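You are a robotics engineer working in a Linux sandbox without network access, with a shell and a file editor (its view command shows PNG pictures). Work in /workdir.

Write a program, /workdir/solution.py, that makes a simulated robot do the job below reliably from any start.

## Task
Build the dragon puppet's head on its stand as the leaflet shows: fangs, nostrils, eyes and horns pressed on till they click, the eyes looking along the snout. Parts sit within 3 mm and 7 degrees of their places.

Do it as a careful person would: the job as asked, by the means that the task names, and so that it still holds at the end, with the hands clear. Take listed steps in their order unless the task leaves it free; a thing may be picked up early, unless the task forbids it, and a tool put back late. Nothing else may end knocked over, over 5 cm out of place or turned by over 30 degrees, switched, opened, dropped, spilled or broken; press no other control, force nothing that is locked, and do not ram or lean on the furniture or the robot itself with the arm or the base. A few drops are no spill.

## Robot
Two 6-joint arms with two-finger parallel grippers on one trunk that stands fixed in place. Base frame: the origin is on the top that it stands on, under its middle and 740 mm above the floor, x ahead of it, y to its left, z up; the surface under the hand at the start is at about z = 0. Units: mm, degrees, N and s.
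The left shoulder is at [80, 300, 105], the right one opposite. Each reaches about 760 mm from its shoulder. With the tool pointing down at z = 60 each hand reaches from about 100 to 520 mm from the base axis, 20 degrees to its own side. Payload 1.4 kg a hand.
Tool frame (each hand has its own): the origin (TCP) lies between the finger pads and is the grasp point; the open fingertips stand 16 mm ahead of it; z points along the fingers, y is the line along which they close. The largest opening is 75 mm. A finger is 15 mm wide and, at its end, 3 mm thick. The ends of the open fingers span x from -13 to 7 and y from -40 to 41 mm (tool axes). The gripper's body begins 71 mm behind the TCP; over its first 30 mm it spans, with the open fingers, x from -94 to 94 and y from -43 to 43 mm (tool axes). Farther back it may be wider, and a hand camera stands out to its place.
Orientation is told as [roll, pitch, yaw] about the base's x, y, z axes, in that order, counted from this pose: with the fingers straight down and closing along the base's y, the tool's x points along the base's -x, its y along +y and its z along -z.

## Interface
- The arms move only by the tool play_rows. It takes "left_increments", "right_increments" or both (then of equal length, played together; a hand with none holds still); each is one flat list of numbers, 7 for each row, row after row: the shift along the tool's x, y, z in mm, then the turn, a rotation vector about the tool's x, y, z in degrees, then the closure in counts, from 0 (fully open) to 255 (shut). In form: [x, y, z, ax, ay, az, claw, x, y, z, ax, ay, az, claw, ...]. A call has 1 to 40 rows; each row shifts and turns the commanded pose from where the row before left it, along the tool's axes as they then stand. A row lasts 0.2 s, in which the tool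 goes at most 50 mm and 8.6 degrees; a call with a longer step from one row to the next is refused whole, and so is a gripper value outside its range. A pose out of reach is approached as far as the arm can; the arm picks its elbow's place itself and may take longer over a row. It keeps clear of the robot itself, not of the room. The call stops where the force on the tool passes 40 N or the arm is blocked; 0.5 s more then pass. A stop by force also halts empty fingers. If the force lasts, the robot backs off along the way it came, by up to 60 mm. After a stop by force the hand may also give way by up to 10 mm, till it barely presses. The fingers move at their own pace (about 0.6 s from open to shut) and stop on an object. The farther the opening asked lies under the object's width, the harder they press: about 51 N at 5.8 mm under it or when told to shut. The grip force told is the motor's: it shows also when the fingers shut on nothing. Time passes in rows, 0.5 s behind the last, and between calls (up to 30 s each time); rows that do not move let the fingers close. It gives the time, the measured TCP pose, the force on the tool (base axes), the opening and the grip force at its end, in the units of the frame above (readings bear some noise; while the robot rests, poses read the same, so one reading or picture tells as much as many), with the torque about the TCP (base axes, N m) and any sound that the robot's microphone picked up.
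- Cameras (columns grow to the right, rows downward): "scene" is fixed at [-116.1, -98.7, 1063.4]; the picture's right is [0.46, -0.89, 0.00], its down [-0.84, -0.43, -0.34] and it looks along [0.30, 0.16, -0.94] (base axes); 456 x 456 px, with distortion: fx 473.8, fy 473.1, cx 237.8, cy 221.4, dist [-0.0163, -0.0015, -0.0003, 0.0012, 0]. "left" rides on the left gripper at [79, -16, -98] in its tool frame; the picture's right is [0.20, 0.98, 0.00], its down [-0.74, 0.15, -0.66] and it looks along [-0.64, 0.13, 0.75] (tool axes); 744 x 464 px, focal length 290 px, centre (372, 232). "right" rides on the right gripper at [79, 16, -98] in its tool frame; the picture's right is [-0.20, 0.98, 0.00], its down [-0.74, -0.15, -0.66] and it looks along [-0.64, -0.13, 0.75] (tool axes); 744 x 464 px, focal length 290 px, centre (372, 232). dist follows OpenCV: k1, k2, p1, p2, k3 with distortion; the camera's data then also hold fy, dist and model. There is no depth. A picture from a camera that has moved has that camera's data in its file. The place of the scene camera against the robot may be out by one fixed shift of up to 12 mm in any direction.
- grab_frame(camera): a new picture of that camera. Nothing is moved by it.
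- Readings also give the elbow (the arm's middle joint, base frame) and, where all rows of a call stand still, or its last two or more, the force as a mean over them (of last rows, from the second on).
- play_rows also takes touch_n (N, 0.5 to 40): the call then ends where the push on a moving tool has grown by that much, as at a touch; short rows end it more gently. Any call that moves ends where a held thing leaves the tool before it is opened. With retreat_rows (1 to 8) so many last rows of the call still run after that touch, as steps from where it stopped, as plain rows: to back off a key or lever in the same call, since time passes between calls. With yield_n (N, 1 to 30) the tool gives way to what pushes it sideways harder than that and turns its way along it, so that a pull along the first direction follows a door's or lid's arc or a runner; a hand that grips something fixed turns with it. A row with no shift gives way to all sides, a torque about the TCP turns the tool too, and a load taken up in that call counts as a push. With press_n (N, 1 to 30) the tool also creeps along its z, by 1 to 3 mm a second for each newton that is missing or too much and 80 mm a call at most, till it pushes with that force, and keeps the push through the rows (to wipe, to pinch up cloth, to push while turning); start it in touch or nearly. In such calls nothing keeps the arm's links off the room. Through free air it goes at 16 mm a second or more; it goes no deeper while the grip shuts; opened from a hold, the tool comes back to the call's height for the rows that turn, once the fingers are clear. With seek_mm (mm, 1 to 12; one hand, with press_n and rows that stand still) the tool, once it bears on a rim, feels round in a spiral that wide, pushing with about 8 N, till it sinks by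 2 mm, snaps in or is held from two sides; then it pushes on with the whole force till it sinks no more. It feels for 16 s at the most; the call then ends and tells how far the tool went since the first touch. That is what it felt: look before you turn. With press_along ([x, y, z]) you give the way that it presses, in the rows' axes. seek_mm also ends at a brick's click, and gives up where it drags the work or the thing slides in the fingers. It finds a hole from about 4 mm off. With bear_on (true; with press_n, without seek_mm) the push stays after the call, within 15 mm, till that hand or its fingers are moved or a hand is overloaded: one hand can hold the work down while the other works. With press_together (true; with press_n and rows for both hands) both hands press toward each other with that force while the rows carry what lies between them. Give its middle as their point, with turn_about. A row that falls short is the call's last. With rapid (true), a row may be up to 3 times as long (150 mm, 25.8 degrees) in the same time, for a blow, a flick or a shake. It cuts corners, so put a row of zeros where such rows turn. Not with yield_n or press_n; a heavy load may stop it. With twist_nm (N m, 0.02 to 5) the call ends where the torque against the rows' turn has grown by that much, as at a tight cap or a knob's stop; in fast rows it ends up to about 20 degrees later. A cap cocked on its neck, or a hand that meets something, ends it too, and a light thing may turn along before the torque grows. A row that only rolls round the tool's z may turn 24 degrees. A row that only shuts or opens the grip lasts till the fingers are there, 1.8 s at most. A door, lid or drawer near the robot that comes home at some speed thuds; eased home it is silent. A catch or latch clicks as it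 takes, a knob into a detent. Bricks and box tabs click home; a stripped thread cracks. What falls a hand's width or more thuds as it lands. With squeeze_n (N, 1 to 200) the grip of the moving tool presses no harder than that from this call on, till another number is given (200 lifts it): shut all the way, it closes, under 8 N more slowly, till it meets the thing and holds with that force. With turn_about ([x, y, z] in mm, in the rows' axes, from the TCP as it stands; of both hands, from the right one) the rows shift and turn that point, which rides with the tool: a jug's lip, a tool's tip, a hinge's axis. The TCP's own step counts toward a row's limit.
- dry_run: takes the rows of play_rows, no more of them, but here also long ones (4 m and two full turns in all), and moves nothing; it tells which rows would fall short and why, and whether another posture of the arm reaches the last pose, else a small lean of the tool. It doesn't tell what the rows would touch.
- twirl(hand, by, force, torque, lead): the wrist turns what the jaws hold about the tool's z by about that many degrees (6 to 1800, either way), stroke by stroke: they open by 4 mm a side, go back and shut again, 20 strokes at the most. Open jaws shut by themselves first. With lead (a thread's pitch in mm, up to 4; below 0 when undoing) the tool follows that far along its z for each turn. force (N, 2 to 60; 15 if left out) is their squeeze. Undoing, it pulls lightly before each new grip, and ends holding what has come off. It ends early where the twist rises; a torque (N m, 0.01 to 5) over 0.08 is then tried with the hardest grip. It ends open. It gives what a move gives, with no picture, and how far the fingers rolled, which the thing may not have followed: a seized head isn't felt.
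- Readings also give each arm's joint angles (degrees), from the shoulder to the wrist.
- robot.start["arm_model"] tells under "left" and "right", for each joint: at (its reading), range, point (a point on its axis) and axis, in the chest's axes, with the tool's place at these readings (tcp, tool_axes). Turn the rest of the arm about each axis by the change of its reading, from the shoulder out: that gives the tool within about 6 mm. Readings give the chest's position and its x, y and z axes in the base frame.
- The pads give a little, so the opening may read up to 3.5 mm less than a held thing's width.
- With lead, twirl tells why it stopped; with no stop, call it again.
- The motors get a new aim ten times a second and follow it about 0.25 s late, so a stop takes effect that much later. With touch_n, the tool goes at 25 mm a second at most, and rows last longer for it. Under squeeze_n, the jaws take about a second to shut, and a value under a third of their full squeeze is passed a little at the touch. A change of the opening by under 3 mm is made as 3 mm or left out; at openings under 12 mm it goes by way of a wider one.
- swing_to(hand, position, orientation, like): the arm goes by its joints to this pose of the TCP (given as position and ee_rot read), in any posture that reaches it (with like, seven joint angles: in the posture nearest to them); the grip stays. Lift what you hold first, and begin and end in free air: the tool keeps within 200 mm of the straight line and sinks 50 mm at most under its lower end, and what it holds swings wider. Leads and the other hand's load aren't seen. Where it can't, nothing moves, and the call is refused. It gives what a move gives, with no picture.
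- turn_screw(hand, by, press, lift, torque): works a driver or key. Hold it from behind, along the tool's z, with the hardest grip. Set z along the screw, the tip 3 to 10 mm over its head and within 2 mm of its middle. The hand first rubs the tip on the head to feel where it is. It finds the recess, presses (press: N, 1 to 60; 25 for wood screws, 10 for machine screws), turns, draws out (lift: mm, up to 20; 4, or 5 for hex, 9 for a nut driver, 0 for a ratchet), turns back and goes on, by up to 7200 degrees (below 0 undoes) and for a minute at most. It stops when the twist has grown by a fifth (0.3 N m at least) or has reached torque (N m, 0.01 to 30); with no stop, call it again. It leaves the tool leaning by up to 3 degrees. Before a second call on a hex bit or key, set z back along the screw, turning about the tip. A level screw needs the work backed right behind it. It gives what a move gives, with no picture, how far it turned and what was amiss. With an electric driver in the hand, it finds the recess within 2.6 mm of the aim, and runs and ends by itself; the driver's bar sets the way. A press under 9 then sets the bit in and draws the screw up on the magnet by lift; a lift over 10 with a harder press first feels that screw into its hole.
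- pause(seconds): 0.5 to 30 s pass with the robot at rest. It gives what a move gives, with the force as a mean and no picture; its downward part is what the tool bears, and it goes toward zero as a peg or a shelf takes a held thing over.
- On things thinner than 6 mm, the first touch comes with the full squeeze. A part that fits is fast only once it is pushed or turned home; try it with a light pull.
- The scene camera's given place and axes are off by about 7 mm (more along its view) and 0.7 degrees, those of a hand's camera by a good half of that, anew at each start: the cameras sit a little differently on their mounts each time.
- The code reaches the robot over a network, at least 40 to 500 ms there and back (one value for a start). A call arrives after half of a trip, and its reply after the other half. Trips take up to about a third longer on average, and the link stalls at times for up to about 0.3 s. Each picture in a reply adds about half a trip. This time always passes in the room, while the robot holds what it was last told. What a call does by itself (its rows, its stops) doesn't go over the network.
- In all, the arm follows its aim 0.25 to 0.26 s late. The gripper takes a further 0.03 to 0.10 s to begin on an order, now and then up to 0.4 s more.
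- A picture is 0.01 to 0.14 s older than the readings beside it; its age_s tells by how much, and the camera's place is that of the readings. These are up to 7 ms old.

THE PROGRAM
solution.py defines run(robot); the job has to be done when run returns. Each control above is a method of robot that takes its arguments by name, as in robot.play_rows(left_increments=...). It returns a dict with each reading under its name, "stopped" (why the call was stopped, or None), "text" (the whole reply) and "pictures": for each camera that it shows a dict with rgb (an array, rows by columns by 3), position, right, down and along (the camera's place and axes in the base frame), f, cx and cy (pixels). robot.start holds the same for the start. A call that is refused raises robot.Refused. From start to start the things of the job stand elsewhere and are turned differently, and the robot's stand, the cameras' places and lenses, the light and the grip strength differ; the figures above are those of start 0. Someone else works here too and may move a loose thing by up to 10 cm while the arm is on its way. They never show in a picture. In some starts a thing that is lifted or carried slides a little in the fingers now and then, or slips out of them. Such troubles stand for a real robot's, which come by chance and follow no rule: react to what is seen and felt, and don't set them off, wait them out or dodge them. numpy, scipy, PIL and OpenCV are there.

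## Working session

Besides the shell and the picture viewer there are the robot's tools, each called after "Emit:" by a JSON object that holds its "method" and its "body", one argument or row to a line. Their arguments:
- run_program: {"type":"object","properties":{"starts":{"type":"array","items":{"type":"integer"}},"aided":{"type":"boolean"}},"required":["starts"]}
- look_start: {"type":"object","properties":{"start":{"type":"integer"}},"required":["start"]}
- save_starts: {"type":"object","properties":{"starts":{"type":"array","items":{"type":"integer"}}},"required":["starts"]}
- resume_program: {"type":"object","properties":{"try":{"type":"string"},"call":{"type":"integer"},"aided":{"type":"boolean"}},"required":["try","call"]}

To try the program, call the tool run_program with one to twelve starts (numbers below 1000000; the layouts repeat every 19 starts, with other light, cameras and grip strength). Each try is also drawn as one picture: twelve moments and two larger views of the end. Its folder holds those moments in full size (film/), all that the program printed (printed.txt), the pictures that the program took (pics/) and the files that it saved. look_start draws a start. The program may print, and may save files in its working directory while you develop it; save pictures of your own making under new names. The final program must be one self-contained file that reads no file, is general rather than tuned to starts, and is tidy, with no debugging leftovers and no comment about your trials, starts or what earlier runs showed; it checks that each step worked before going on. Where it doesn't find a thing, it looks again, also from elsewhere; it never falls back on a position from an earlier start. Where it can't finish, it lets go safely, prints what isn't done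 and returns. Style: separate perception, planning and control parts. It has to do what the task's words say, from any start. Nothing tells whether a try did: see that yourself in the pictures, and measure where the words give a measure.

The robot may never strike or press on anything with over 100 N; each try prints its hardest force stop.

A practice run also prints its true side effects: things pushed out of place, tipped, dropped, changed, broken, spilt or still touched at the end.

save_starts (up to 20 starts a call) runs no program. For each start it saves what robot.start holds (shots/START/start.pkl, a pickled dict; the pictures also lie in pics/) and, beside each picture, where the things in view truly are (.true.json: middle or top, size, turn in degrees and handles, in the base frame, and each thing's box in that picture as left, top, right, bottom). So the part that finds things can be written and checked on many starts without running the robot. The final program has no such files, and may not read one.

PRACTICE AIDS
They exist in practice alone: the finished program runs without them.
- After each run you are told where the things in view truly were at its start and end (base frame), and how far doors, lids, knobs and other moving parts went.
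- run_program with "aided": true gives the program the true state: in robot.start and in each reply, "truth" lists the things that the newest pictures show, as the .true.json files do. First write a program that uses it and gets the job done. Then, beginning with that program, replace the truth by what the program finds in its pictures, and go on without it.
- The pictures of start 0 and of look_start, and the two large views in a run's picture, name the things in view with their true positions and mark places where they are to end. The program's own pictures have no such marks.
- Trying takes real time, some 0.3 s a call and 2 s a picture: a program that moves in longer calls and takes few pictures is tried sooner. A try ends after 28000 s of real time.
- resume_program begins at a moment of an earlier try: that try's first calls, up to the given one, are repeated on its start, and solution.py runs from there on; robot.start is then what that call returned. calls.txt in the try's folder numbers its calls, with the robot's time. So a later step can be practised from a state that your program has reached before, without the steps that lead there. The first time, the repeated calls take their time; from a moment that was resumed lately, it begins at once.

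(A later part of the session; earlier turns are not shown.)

Emit:
{"method": "run_program", "body": {
  "starts": [1995,2003,2007,2008,2009,2011,2012,1996,2000,2013,1997,2005],
  "aided": false
}}

```text
start 1995: the program ran to its end; ended at 3220 s after 1465 calls; force stops 0; side effects: none; picture: runs/039_start1995/film.png
truly, at the start (base frame, mm): lower jaw middle [345.0, 372.0, 28.0], turned -90.0 degrees; red tongue middle [198.0, 429.0, 14.0], turned -120.0 degrees; dragon skull middle [440.0, 379.0, 44.0], turned -90.0 degrees; yellow locking pin middle [328.0, -61.0, 15.0], turned -108.0 degrees; orange snout crest middle [410.0, -145.0, 31.0], turned -90.0 degrees; red neck frill middle [465.0, -195.0, 48.0], turned -90.0 degrees; purple ear middle [410.0, -220.0, 36.0], turned -90.0 degrees; purple ear middle [410.0, -270.0, 36.0], turned -90.0 degrees; white fang middle [298.0, 338.0, 15.0], turned -34.0 degrees; white fang middle [217.0, 43.0, 15.0], turned 46.0 degrees; white fang middle [208.0, 295.0, 15.0], turned -4.0 degrees; lime nostril middle [151.0, -183.0, 6.0], turned 71.0 degrees; round eye middle [358.0, -363.0, 13.0], turned 84.0 degrees; yellow horn middle [295.0, -100.0, 15.0], turned 65.0 degrees; lime nostril middle [328.0, -162.0, 15.0], turned 37.0 degrees; round eye middle [338.0, -268.0, 22.0], turned -21.0 degrees
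truly, at the end (base frame, mm): lower jaw middle [370.0, 87.0, 83.0], turned -90.0 degrees; dragon skull middle [370.0, 92.0, 117.0], turned -89.0 degrees; yellow locking pin middle [360.0, -7.0, 92.0], turned -90.0 degrees; orange snout crest middle [369.0, 153.0, 133.0], turned 90.0 degrees; red neck frill middle [372.0, -19.0, 168.0], turned -179.0 degrees; purple ear middle [353.0, 18.0, 156.0], turned -89.0 degrees; purple ear middle [389.0, 17.0, 156.0], turned -89.0 degrees; lime nostril middle [356.0, 197.0, 130.0], turned 165.0 degrees; round eye middle [385.0, 92.0, 155.0], turned -89.0 degrees; yellow horn middle [354.0, 52.0, 168.0], turned -154.0 degrees; lime nostril middle [381.0, 198.0, 130.0], turned 0.0 degrees; round eye middle [355.0, 91.0, 155.0], turned -90.0 degrees; yellow horn middle [388.0, 53.0, 168.0], turned -56.0 degrees
Trying anew: the tongue does not go in.
Trying anew: the tongue does not go in.
Trying anew: the left arm was stopped: stopped in row 7 (left hand): the held thing left the tool; the commanded pose is now the measured one.
The head is built.

start 2003: the program ran to its end; ended at 3175 s after 1392 calls; force stops 0; side effects: none; picture: runs/039_start2003/film.png
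truly, at the start (base frame, mm): lower jaw middle [345.0, 222.0, 28.0], turned -90.0 degrees; red tongue middle [204.0, 246.0, 14.0], turned -31.0 degrees; dragon skull middle [440.0, 229.0, 44.0], turned -90.0 degrees; yellow locking pin middle [227.0, -219.0, 15.0], turned -162.0 degrees; orange snout crest middle [410.0, -295.0, 31.0], turned -90.0 degrees; red neck frill middle [465.0, -345.0, 48.0], turned -90.0 degrees; purple ear middle [410.0, -370.0, 36.0], turned -90.0 degrees; purple ear middle [410.0, -420.0, 36.0], turned -90.0 degrees; white fang middle [215.0, 146.0, 15.0], turned -88.0 degrees; white fang middle [283.0, 241.0, 15.0], turned 86.0 degrees; white fang middle [245.0, 188.0, 15.0], turned 66.0 degrees; lime nostril middle [361.0, -476.0, 15.0], turned -133.0 degrees; round eye middle [310.0, -503.0, 13.0], turned 86.0 degrees; yellow horn middle [213.0, -444.0, 16.0], turned 33.0 degrees; lime nostril middle [368.0, -313.0, 15.0], turned -169.0 degrees; yellow horn middle [156.0, -396.0, 6.0], turned 177.0 degrees
truly, at the end (base frame, mm): lower jaw middle [370.0, -63.0, 83.0], turned -90.0 degrees; dragon skull middle [371.0, -59.0, 117.0], turned -90.0 degrees; yellow locking pin middle [359.0, -157.0, 92.0], turned -90.0 degrees; orange snout crest middle [371.0, 3.0, 133.0], turned -90.0 degrees; red neck frill middle [370.0, -170.0, 168.0], turned -1.0 degrees; purple ear middle [353.0, -132.0, 156.0], turned 90.0 degrees; purple ear middle [389.0, -132.0, 156.0], turned 90.0 degrees; white fang middle [354.0, -7.0, 91.0], turned 163.0 degrees; white fang middle [354.0, 33.0, 91.0], turned -165.0 degrees; lime nostril middle [384.0, 47.0, 130.0], turned -59.0 degrees; round eye middle [356.0, -59.0, 155.0], turned -92.0 degrees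; yellow horn middle [388.0, -98.0, 168.0], turned 138.0 degrees; lime nostril middle [359.0, 47.0, 130.0], turned 107.0 degrees; round eye middle [386.0, -59.0, 155.0], turned -91.0 degrees; yellow horn middle [354.0, -98.0, 168.0], turned -166.0 degrees
Trying anew: there is no room for a hand to push.
Trying anew: there is no room for a hand to push.
The head is built.

start 2007: the program ran to its end; ended at 3152 s after 1410 calls; force stops 0; side effects: none; picture: runs/039_start2007/film.png
truly, at the start (base frame, mm): lower jaw middle [345.0, 322.0, 28.0], turned -90.0 degrees; red tongue middle [232.0, 356.0, 14.0], turned 88.0 degrees; dragon skull middle [447.0, 371.0, 44.0], turned -99.0 degrees; yellow locking pin middle [224.0, -118.0, 15.0], turned -3.0 degrees; orange snout crest middle [410.0, -195.0, 31.0], turned -90.0 degrees; red neck frill middle [465.0, -245.0, 48.0], turned -90.0 degrees; purple ear middle [410.0, -270.0, 36.0], turned -90.0 degrees; purple ear middle [410.0, -320.0, 36.0], turned -90.0 degrees; white fang middle [148.0, 28.0, 6.0], turned -93.0 degrees; white fang middle [193.0, 308.0, 9.0], turned 114.0 degrees; white fang middle [194.0, -63.0, 10.0], turned -136.0 degrees; white fang middle [278.0, 371.0, 15.0], turned -33.0 degrees; lime nostril middle [257.0, -174.0, 15.0], turned -73.0 degrees; round eye middle [144.0, -173.0, 13.0], turned 107.0 degrees; yellow horn middle [340.0, -432.0, 6.0], turned 91.0 degrees; lime nostril middle [286.0, -241.0, 15.0], turned -110.0 degrees
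truly, at the end (base frame, mm): lower jaw middle [370.0, 37.0, 83.0], turned -90.0 degrees; dragon skull middle [371.0, 41.0, 117.0], turned -90.0 degrees; yellow locking pin middle [359.0, -58.0, 92.0], turned -90.0 degrees; orange snout crest middle [371.0, 103.0, 133.0], turned -90.0 degrees; red neck frill middle [371.0, -70.0, 168.0], turned 179.0 degrees; purple ear middle [353.0, -33.0, 156.0], turned -90.0 degrees; purple ear middle [389.0, -33.0, 156.0], turned 89.0 degrees; lime nostril middle [384.0, 147.0, 130.0], turned -62.0 degrees; round eye middle [356.0, 41.0, 155.0], turned -91.0 degrees; yellow horn middle [388.0, 2.0, 168.0], turned 7.0 degrees; lime nostril middle [359.0, 147.0, 130.0], turned -73.0 degrees; round eye middle [386.0, 41.0, 155.0], turned -91.0 degrees; yellow horn middle [354.0, 2.0, 168.0], turned -103.0 degrees
The head is built.

start 2008: the program ran to its end; ended at 3688 s after 1445 calls; force stops 0; side effects: none; picture: runs/039_start2008/film.png
truly, at the start (base frame, mm): lower jaw middle [345.0, 372.0, 28.0], turned -90.0 degrees; red tongue middle [255.0, 425.0, 14.0], turned -90.0 degrees; dragon skull middle [440.0, 379.0, 44.0], turned -90.0 degrees; yellow locking pin middle [214.0, -56.0, 15.0], turned -169.0 degrees; orange snout crest middle [410.0, -145.0, 31.0], turned -90.0 degrees; red neck frill middle [465.0, -195.0, 48.0], turned -90.0 degrees; purple ear middle [410.0, -220.0, 36.0], turned -90.0 degrees; purple ear middle [410.0, -270.0, 36.0], turned -90.0 degrees; white fang middle [286.0, -54.0, 15.0], turned 72.0 degrees; white fang middle [282.0, 317.0, 15.0], turned -160.0 degrees; white fang middle [208.0, 298.0, 15.0], turned -49.0 degrees; lime nostril middle [118.0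, -177.0, 6.0], turned 26.0 degrees; round eye middle [357.0, -181.0, 22.0], turned 169.0 degrees; yellow horn middle [327.0, -307.0, 16.0], turned -74.0 degrees; lime nostril middle [233.0, -275.0, 15.0], turned -3.0 degrees; round eye middle [164.0, -199.0, 13.0], turned 106.0 degrees
truly, at the end (base frame, mm): lower jaw middle [371.0, 87.0, 83.0], turned -90.0 degrees; red tongue middle [371.0, 163.0, 87.0], turned -91.0 degrees; dragon skull middle [372.0, 91.0, 117.0], turned -91.0 degrees; yellow locking pin middle [360.0, -8.0, 92.0], turned -90.0 degrees; orange snout crest middle [372.0, 153.0, 133.0], turned -91.0 degrees; red neck frill middle [370.0, -20.0, 168.0], turned 180.0 degrees; purple ear middle [389.0, 18.0, 156.0], turned -91.0 degrees; purple ear middle [353.0, 17.0, 156.0], turned -91.0 degrees; white fang middle [354.0, 183.0, 91.0], turned -2.0 degrees; lime nostril middle [385.0, 197.0, 130.0], turned 75.0 degrees; round eye middle [357.0, 91.0, 155.0], turned -90.0 degrees; yellow horn middle [388.0, 52.0, 168.0], turned 110.0 degrees; lime nostril middle [360.0, 197.0, 130.0], turned 96.0 degrees; round eye middle [387.0, 91.0, 155.0], turned -89.0 degrees; yellow horn middle [354.0, 52.0, 168.0], turned -156.0 degrees
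Trying anew: the right arm was stopped: stopped in row 6 (right hand): the held thing left the tool; the commanded pose is now the measured one.
The head is built.

start 2009: the program ran to its end; ended at 4062 s after 1624 calls; force stops 0; side effects: none; picture: runs/039_start2009/film.png
truly, at the start (base frame, mm): lower jaw middle [345.0, 272.0, 28.0], turned -90.0 degrees; red tongue middle [238.0, 308.0, 14.0], turned 89.0 degrees; dragon skull middle [440.0, 279.0, 44.0], turned -90.0 degrees; yellow locking pin middle [232.0, -84.0, 15.0], turned -2.0 degrees; orange snout crest middle [410.0, -245.0, 31.0], turned -90.0 degrees; red neck frill middle [465.0, -295.0, 48.0], turned -90.0 degrees; purple ear middle [410.0, -320.0, 36.0], turned -90.0 degrees; purple ear middle [410.0, -370.0, 36.0], turned -90.0 degrees; white fang middle [296.0, -158.0, 15.0], turned -60.0 degrees; white fang middle [250.0, 70.0, 18.0], turned -90.0 degrees; lime nostril middle [180.0, -200.0, 6.0], turned -16.0 degrees; round eye middle [285.0, -271.0, 22.0], turned -27.0 degrees; yellow horn middle [199.0, -312.0, 16.0], turned -131.0 degrees; lime nostril middle [313.0, -455.0, 6.0], turned -67.0 degrees; round eye middle [213.0, -414.0, 22.0], turned -31.0 degrees; yellow horn middle [158.0, -264.0, 6.0], turned -124.0 degrees
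truly, at the end (base frame, mm): lower jaw middle [372.0, -13.0, 83.0], turned -90.0 degrees; red tongue middle [371.0, 63.0, 87.0], turned -90.0 degrees; dragon skull middle [372.0, -9.0, 117.0], turned -90.0 degrees; yellow locking pin middle [362.0, -109.0, 92.0], turned -89.0 degrees; orange snout crest middle [371.0, 52.0, 133.0], turned -90.0 degrees; red neck frill middle [371.0, -120.0, 168.0], turned -180.0 degrees; purple ear middle [354.0, -83.0, 156.0], turned 90.0 degrees; purple ear middle [390.0, -83.0, 156.0], turned 90.0 degrees; lime nostril middle [384.0, 97.0, 130.0], turned 30.0 degrees; round eye middle [387.0, -9.0, 155.0], turned -88.0 degrees; yellow horn middle [389.0, -48.0, 168.0], turned -117.0 degrees; lime nostril middle [359.0, 97.0, 130.0], turned 21.0 degrees; round eye middle [357.0, -9.0, 155.0], turned -90.0 degrees; yellow horn middle [355.0, -48.0, 168.0], turned 149.0 degrees
Trying anew: the fang is not where it was.
Trying anew: the left arm has met something.
Trying anew: the left arm has met something.
Trying anew: the left arm has met something.
Trying anew: the left arm is held back.
Trying anew: the left arm has met something.
Trying anew: the fang is not in the grip.
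Trying anew: there is no room for a hand to push.
Trying anew: there is no room for the hand with the horn.
The head is built.

start 2011: the program ran to its end; ended at 3017 s after 1427 calls; force stops 0; side effects: none; picture: runs/039_start2011/film.png
truly, at the start (base frame, mm): lower jaw middle [345.0, 472.0, 28.0], turned -90.0 degrees; red tongue middle [255.0, 525.0, 14.0], turned -90.0 degrees; dragon skull middle [440.0, 479.0, 44.0], turned -90.0 degrees; yellow locking pin middle [233.0, 19.0, 15.0], turned 158.0 degrees; orange snout crest middle [410.0, -45.0, 31.0], turned -90.0 degrees; red neck frill middle [465.0, -95.0, 48.0], turned -90.0 degrees; purple ear middle [410.0, -120.0, 36.0], turned -90.0 degrees; purple ear middle [410.0, -170.0, 36.0], turned -90.0 degrees; white fang middle [209.0, 412.0, 15.0], turned 23.0 degrees; white fang middle [281.0, 406.0, 15.0], turned -77.0 degrees; white fang middle [188.0, 75.0, 6.0], turned 27.0 degrees; lime nostril middle [185.0, -79.0, 6.0], turned -38.0 degrees; round eye middle [206.0, -190.0, 22.0], turned -11.0 degrees; yellow horn middle [374.0, -270.0, 6.0], turned 134.0 degrees; lime nostril middle [385.0, -36.0, 15.0], turned -174.0 degrees; round eye middle [129.0, -28.0, 13.0], turned -126.0 degrees
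truly, at the end (base frame, mm): lower jaw middle [370.0, 187.0, 83.0], turned -90.0 degrees; dragon skull middle [371.0, 192.0, 117.0], turned -90.0 degrees; yellow locking pin middle [359.0, 93.0, 92.0], turned -90.0 degrees; orange snout crest middle [371.0, 253.0, 133.0], turned -90.0 degrees; red neck frill middle [369.0, 81.0, 168.0], turned 0.0 degrees; purple ear middle [388.0, 117.0, 156.0], turned -90.0 degrees; purple ear middle [352.0, 118.0, 156.0], turned -90.0 degrees; white fang middle [354.0, 243.0, 91.0], turned 177.0 degrees; white fang middle [354.0, 283.0, 91.0], turned 177.0 degrees; lime nostril middle [384.0, 298.0, 130.0], turned 59.0 degrees; round eye middle [356.0, 192.0, 155.0], turned -90.0 degrees; yellow horn middle [388.0, 153.0, 168.0], turned -8.0 degrees; lime nostril middle [359.0, 298.0, 130.0], turned 161.0 degrees; round eye middle [386.0, 192.0, 155.0], turned -91.0 degrees; yellow horn middle [354.0, 153.0, 168.0], turned -164.0 degrees
The head is built.

start 2012: the program ran to its end; ended at 6432 s after 2364 calls; force stops 0; side effects: none; picture: runs/039_start2012/film.png
truly, at the start (base frame, mm): lower jaw middle [345.0, 372.0, 28.0], turned -90.0 degrees; red tongue middle [255.0, 425.0, 14.0], turned -90.0 degrees; dragon skull middle [453.0, 465.0, 44.0], turned -81.0 degrees; yellow locking pin middle [286.0, -63.0, 15.0], turned -90.0 degrees; orange snout crest middle [410.0, -145.0, 31.0], turned -90.0 degrees; red neck frill middle [465.0, -195.0, 48.0], turned -90.0 degrees; purple ear middle [410.0, -220.0, 36.0], turned -90.0 degrees; purple ear middle [410.0, -270.0, 36.0], turned -90.0 degrees; lime nostril middle [254.0, -294.0, 15.0], turned -163.0 degrees; round eye middle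 [357.0, -349.0, 13.0], turned 17.0 degrees; yellow horn middle [182.0, -226.0, 10.0], turned -94.0 degrees; lime nostril middle [190.0, -97.0, 8.0], turned 36.0 degrees; round eye middle [343.0, -179.0, 22.0], turned -93.0 degrees; yellow horn middle [369.0, -255.0, 15.0], turned -48.0 degrees; head stand middle [370.0, 95.0, 42.0], turned -90.0 degrees; blue felt board middle [350.0, 95.0, 15.0], turned -90.0 degrees
truly, at the end (base frame, mm): lower jaw middle [378.0, 86.0, 83.0], turned -89.0 degrees; dragon skull middle [379.0, 90.0, 117.0], turned -89.0 degrees; yellow locking pin middle [370.0, -9.0, 92.0], turned 66.0 degrees; orange snout crest middle [377.0, 152.0, 133.0], turned -89.0 degrees; red neck frill middle [382.0, -21.0, 168.0], turned -179.0 degrees; purple ear middle [398.0, 17.0, 156.0], turned -89.0 degrees; purple ear middle [362.0, 16.0, 156.0], turned -89.0 degrees; white fang middle [361.0, 142.0, 91.0], turned -148.0 degrees; white fang middle [360.0, 182.0, 91.0], turned -150.0 degrees; lime nostril middle [389.0, 197.0, 130.0], turned -174.0 degrees; round eye middle [364.0, 90.0, 155.0], turned -89.0 degrees; yellow horn middle [396.0, 52.0, 168.0], turned -115.0 degrees; lime nostril middle [364.0, 196.0, 130.0], turned -57.0 degrees; round eye middle [394.0, 91.0, 155.0], turned -88.0 degrees; yellow horn middle [363.0, 51.0, 168.0], turned 177.0 degrees
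Trying anew: the pin does not go in.
Trying anew: the right arm was stopped: stopped in row 3 (right hand): the held thing left the tool; the commanded pose is now the measured one.
Trying anew: the nostril is not where it was.
Trying anew: the nostril is not where it was.
Trying anew: the nostril is not where it was.
Trying anew: the nostril is not where it was.
Trying anew: the right arm was stopped: stopped in row 16 (right hand): the held thing left the tool; the commanded pose is now the measured one.
Trying anew: the left arm was stopped: stopped in row 18 (left hand): the held thing left the tool; the commanded pose is now the measured one.
Trying anew: no way to get at the horn.
Trying anew: no way to get at the horn.
The head is built.

start 1996: the program ran to its end; ended at 3011 s after 1388 calls; force stops 0; side effects: none; picture: runs/039_start1996/film.png
truly, at the start (base frame, mm): lower jaw middle [345.0, 272.0, 28.0], turned -90.0 degrees; red tongue middle [205.0, 277.0, 14.0], turned 124.0 degrees; dragon skull middle [478.0, 359.0, 38.0], turned -61.0 degrees; yellow locking pin middle [177.0, -183.0, 11.0], turned 95.0 degrees; orange snout crest middle [410.0, -245.0, 31.0], turned -90.0 degrees; red neck frill middle [465.0, -295.0, 48.0], turned -90.0 degrees; purple ear middle [410.0, -320.0, 36.0], turned -90.0 degrees; purple ear middle [410.0, -370.0, 36.0], turned -90.0 degrees; white fang middle [255.0, -61.0, 15.0], turned -7.0 degrees; white fang middle [234.0, 195.0, 15.0], turned 72.0 degrees; white fang middle [192.0, -68.0, 8.0], turned -120.0 degrees; lime nostril middle [338.0, -341.0, 15.0], turned -139.0 degrees; round eye middle [208.0, -396.0, 22.0], turned -155.0 degrees; yellow horn middle [333.0,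 -464.0, 6.0], turned 127.0 degrees; lime nostril middle [133.0, -231.0, 6.0], turned -41.0 degrees; round eye middle [371.0, -279.0, 22.0], turned 8.0 degrees
truly, at the end (base frame, mm): lower jaw middle [370.0, -13.0, 83.0], turned -90.0 degrees; red tongue middle [370.0, 62.0, 87.0], turned -89.0 degrees; dragon skull middle [371.0, -9.0, 117.0], turned -90.0 degrees; yellow locking pin middle [359.0, -108.0, 92.0], turned -92.0 degrees; orange snout crest middle [371.0, 52.0, 133.0], turned -90.0 degrees; red neck frill middle [371.0, -120.0, 168.0], turned -180.0 degrees; purple ear middle [389.0, -83.0, 156.0], turned 90.0 degrees; purple ear middle [353.0, -83.0, 156.0], turned 90.0 degrees; white fang middle [386.0, 83.0, 91.0], turned 11.0 degrees; white fang middle [353.0, 83.0, 91.0], turned -164.0 degrees; lime nostril middle [384.0, 97.0, 130.0], turned -9.0 degrees; round eye middle [386.0, -9.0, 155.0], turned -88.0 degrees; yellow horn middle [354.0, -48.0, 168.0], turned -74.0 degrees; lime nostril middle [359.0, 97.0, 130.0], turned 94.0 degrees; round eye middle [356.0, -9.0, 155.0], turned -90.0 degrees; yellow horn middle [388.0, -48.0, 168.0], turned -82.0 degrees
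Trying anew: the jaw is no longer there.
Trying anew: a pose is out of the right arm's reach.
The head is built.

start 2000: the program ran to its end; ended at 3656 s after 1538 calls; force stops 0; side effects: none; picture: runs/039_start2000/film.png
truly, at the start (base frame, mm): lower jaw middle [345.0, 372.0, 28.0], turned -90.0 degrees; red tongue middle [255.0, 425.0, 14.0], turned -90.0 degrees; dragon skull middle [515.0, 319.0, 34.0], turned 91.0 degrees; yellow locking pin middle [290.0, 19.0, 15.0], turned -157.0 degrees; orange snout crest middle [410.0, -145.0, 31.0], turned -90.0 degrees; red neck frill middle [465.0, -195.0, 48.0], turned -90.0 degrees; purple ear middle [410.0, -220.0, 36.0], turned -90.0 degrees; purple ear middle [410.0, -270.0, 36.0], turned -90.0 degrees; white fang middle [209.0, 333.0, 15.0], turned -39.0 degrees; white fang middle [183.0, -36.0, 6.0], turned -90.0 degrees; white fang middle [290.0, 404.0, 15.0], turned -67.0 degrees; white fang middle [250.0, 32.0, 15.0], turned 57.0 degrees; lime nostril middle [261.0, -279.0, 15.0], turned 7.0 degrees; round eye middle [380.0, -262.0, 22.0], turned -23.0 degrees; yellow horn middle [141.0, -178.0, 6.0], turned 172.0 degrees; lime nostril middle [241.0, -240.0, 15.0], turned 94.0 degrees
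truly, at the end (base frame, mm): lower jaw middle [371.0, 87.0, 83.0], turned -90.0 degrees; red tongue middle [370.0, 163.0, 87.0], turned -89.0 degrees; dragon skull middle [371.0, 91.0, 117.0], turned -90.0 degrees; yellow locking pin middle [361.0, -8.0, 92.0], turned -90.0 degrees; orange snout crest middle [371.0, 153.0, 133.0], turned -90.0 degrees; red neck frill middle [372.0, -20.0, 168.0], turned -180.0 degrees; purple ear middle [390.0, 17.0, 156.0], turned -90.0 degrees; purple ear middle [354.0, 18.0, 156.0], turned -90.0 degrees; lime nostril middle [359.0, 197.0, 130.0], turned -16.0 degrees; round eye middle [356.0, 91.0, 155.0], turned -89.0 degrees; yellow horn middle [389.0, 52.0, 168.0], turned -58.0 degrees; lime nostril middle [384.0, 197.0, 130.0], turned 68.0 degrees; round eye middle [386.0, 91.0, 155.0], turned -91.0 degrees; yellow horn middle [355.0, 52.0, 168.0], turned -152.0 degrees
Trying anew: no clear path.
Trying anew: the left arm cannot go on.
The head is built.

start 2013: the program ran to its end; ended at 3240 s after 1406 calls; force stops 0; side effects: none; picture: runs/039_start2013/film.png
truly, at the start (base frame, mm): lower jaw middle [345.0, 372.0, 28.0], turned -90.0 degrees; red tongue middle [255.0, 425.0, 14.0], turned -90.0 degrees; dragon skull middle [440.0, 379.0, 44.0], turned -90.0 degrees; yellow locking pin middle [302.0, -60.0, 15.0], turned 108.0 degrees; orange snout crest middle [410.0, -145.0, 31.0], turned -90.0 degrees; red neck frill middle [465.0, -195.0, 48.0], turned -90.0 degrees; purple ear middle [410.0, -220.0, 36.0], turned -90.0 degrees; purple ear middle [410.0, -270.0, 36.0], turned -90.0 degrees; white fang middle [203.0, 38.0, 15.0], turned -74.0 degrees; white fang middle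 [229.0, -1.0, 15.0], turned 19.0 degrees; lime nostril middle [201.0, -217.0, 15.0], turned -135.0 degrees; round eye middle [289.0, -365.0, 13.0], turned 69.0 degrees; yellow horn middle [342.0, -335.0, 15.0], turned -33.0 degrees; lime nostril middle [353.0, -178.0, 15.0], turned 56.0 degrees; round eye middle [363.0, -271.0, 22.0], turned 57.0 degrees; yellow horn middle [281.0, -214.0, 15.0], turned -4.0 degrees
truly, at the end (base frame, mm): lower jaw middle [371.0, 87.0, 83.0], turned -90.0 degrees; dragon skull middle [371.0, 92.0, 117.0], turned -90.0 degrees; yellow locking pin middle [360.0, -7.0, 92.0], turned 89.0 degrees; orange snout crest middle [372.0, 153.0, 133.0], turned -90.0 degrees; red neck frill middle [370.0, -20.0, 168.0], turned 180.0 degrees; purple ear middle [389.0, 18.0, 156.0], turned -90.0 degrees; purple ear middle [353.0, 18.0, 156.0], turned -90.0 degrees; white fang middle [354.0, 143.0, 91.0], turned -157.0 degrees; white fang middle [354.0, 183.0, 91.0], turned 158.0 degrees; lime nostril middle [385.0, 197.0, 130.0], turned -100.0 degrees; round eye middle [356.0, 92.0, 155.0], turned -91.0 degrees; yellow horn middle [354.0, 53.0, 168.0], turned 175.0 degrees; lime nostril middle [360.0, 198.0, 130.0], turned 129.0 degrees; round eye middle [386.0, 91.0, 155.0], turned -91.0 degrees; yellow horn middle [388.0, 52.0, 168.0], turned -73.0 degrees
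Trying anew: the fang is not where it was.
The head is built.

start 1997: the program ran to its end; ended at 3662 s after 1519 calls; force stops 0; side effects: none; picture: runs/039_start1997/film.png
truly, at the start (base frame, mm): lower jaw middle [345.0, 472.0, 28.0], turned -90.0 degrees; red tongue middle [216.0, 524.0, 14.0], turned 165.0 degrees; dragon skull middle [440.0, 479.0, 44.0], turned -90.0 degrees; yellow locking pin middle [298.0, 55.0, 15.0], turned 4.0 degrees; orange snout crest middle [410.0, -45.0, 31.0], turned -90.0 degrees; red neck frill middle [465.0, -95.0, 48.0], turned -90.0 degrees; purple ear middle [410.0, -120.0, 36.0], turned -90.0 degrees; purple ear middle [410.0, -170.0, 36.0], turned -90.0 degrees; white fang middle [188.0, 443.0, 6.0], turned 30.0 degrees; white fang middle [246.0, 101.0, 15.0], turned 23.0 degrees; white fang middle [275.0, 457.0, 15.0], turned 83.0 degrees; white fang middle [215.0, 96.0, 15.0], turned -24.0 degrees; lime nostril middle [298.0, -140.0, 15.0], turned -81.0 degrees; round eye middle [211.0, -283.0, 12.0], turned 159.0 degrees; yellow horn middle [155.0, -26.0, 6.0], turned -178.0 degrees; lime nostril middle [345.0, -37.0, 15.0], turned 94.0 degrees
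truly, at the end (base frame, mm): lower jaw middle [371.0, 188.0, 83.0], turned -90.0 degrees; red tongue middle [370.0, 263.0, 87.0], turned -89.0 degrees; dragon skull middle [371.0, 191.0, 117.0], turned -90.0 degrees; yellow locking pin middle [361.0, 93.0, 92.0], turned 88.0 degrees; orange snout crest middle [371.0, 253.0, 133.0], turned 90.0 degrees; red neck frill middle [371.0, 80.0, 168.0], turned -180.0 degrees; purple ear middle [389.0, 118.0, 156.0], turned -90.0 degrees; lime nostril middle [359.0, 297.0, 130.0], turned -80.0 degrees; round eye middle [386.0, 191.0, 155.0], turned -147.0 degrees; yellow horn middle [354.0, 152.0, 168.0], turned -150.0 degrees; lime nostril middle [384.0, 297.0, 130.0], turned 129.0 degrees; round eye middle [356.0, 191.0, 155.0], turned -91.0 degrees; yellow horn middle [388.0, 152.0, 168.0], turned -51.0 degrees
Trying anew: the eye is no longer there.
Trying anew: the eye is not where it was.
Trying anew: no way to press the eye.
Trying anew: no way to press the eye.
Trying anew: no way to press the eye.
Trying anew: no way to press the eye.
Trying anew: no way to press the eye.
Trying anew: no way to press the eye.
Trying anew: no way to press the eye.
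Trying anew: no way to press the eye.
Trying anew: no way to press the eye.
Trying anew: no way to press the eye.
Trying anew: no way to press the eye.
Trying anew: no way to press the eye.
Trying anew: no way to press the eye.
Trying anew: no way to press the eye.
Trying anew: no way to press the eye.
Trying anew: no way to press the eye.
Trying anew: no way to press the eye.
Trying anew: no way to press the eye.
Trying anew: no way to press the eye.
Trying anew: no way to press the eye.
Trying anew: no way to press the eye.
Trying anew: no way to press the eye.
Trying anew: no way to press the eye.
Trying anew: no way to press the eye.
Giving up: the eye is not in place. Not done: eye.

start 2005: the program ran to its end; ended at 3518 s after 1455 calls; force stops 0; side effects: none; picture: runs/039_start2005/film.png
truly, at the start (base frame, mm): lower jaw middle [312.0, 320.0, 28.0], turned -78.0 degrees; red tongue middle [220.0, 329.0, 14.0], turned 92.0 degrees; dragon skull middle [440.0, 279.0, 44.0], turned -90.0 degrees; yellow locking pin middle [274.0, -140.0, 15.0], turned -78.0 degrees; orange snout crest middle [410.0, -245.0, 31.0], turned -90.0 degrees; red neck frill middle [465.0, -295.0, 48.0], turned -90.0 degrees; purple ear middle [410.0, -320.0, 36.0], turned -90.0 degrees; purple ear middle [410.0, -370.0, 36.0], turned -90.0 degrees; white fang middle [392.0, 365.0, 15.0], turned -39.0 degrees; white fang middle [221.0, -86.0, 15.0], turned 105.0 degrees; lime nostril middle [318.0, -315.0, 15.0], turned 76.0 degrees; round eye middle [366.0, -418.0, 22.0], turned -7.0 degrees; yellow horn middle [281.0, -464.0, 6.0], turned -143.0 degrees; lime nostril middle [274.0, -303.0, 15.0], turned -141.0 degrees; round eye middle [217.0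, -216.0, 22.0], turned -173.0 degrees; yellow horn middle [251.0, -262.0, 16.0], turned -78.0 degrees
truly, at the end (base frame, mm): lower jaw middle [370.0, -13.0, 83.0], turned -90.0 degrees; red tongue middle [370.0, 63.0, 87.0], turned -91.0 degrees; dragon skull middle [371.0, -9.0, 117.0], turned -90.0 degrees; yellow locking pin middle [359.0, -108.0, 92.0], turned -90.0 degrees; orange snout crest middle [371.0, 52.0, 133.0], turned -90.0 degrees; red neck frill middle [371.0, -120.0, 168.0], turned -180.0 degrees; purple ear middle [353.0, -83.0, 156.0], turned 90.0 degrees; purple ear middle [389.0, -84.0, 156.0], turned 90.0 degrees; lime nostril middle [384.0, 97.0, 130.0], turned -172.0 degrees; round eye middle [356.0, -9.0, 155.0], turned -90.0 degrees; yellow horn middle [354.0, -48.0, 168.0], turned -18.0 degrees; lime nostril middle [359.0, 97.0, 130.0], turned -96.0 degrees; round eye middle [386.0, -9.0, 155.0], turned -91.0 degrees; yellow horn middle [388.0, -49.0, 168.0], turned -114.0 degrees
Trying anew: the fang is no longer there.
Trying anew: the fang is not where it was.
Trying anew: there is no room for a hand to push.
The head is built.
```

```bash
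cd /workdir && ls runs/039_start1997 runs/039_start1997/film && cat runs/039_start1997/printed.txt | head -50 && ls runs/039_start1997/pics | wc -l
```

```text
runs/039_start1997:
calls.txt
film
film.png
pics
printed.txt
solution.py

runs/039_start1997/film:
00_0s.png
01_63s.png
02_207s.png
03_320s.png
04_499s.png
05_954s.png
06_1179s.png
07_1629s.png
08_2006s.png
09_2474s.png
10_3380s.png
11_3662s.png
Trying anew: the eye is no longer there.
Trying anew: the eye is not where it was.
Trying anew: no way to press the eye.
Trying anew: no way to press the eye.
Trying anew: no way to press the eye.
Trying anew: no way to press the eye.
Trying anew: no way to press the eye.
Trying anew: no way to press the eye.
Trying anew: no way to press the eye.
Trying anew: no way to press the eye.
Trying anew: no way to press the eye.
Trying anew: no way to press the eye.
Trying anew: no way to press the eye.
Trying anew: no way to press the eye.
Trying anew: no way to press the eye.
Trying anew: no way to press the eye.
Trying anew: no way to press the eye.
Trying anew: no way to press the eye.
Trying anew: no way to press the eye.
Trying anew: no way to press the eye.
Trying anew: no way to press the eye.
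Trying anew: no way to press the eye.
Trying anew: no way to press the eye.
Trying anew: no way to press the eye.
Trying anew: no way to press the eye.
Trying anew: no way to press the eye.
Giving up: the eye is not in place. Not done: eye.
976
```

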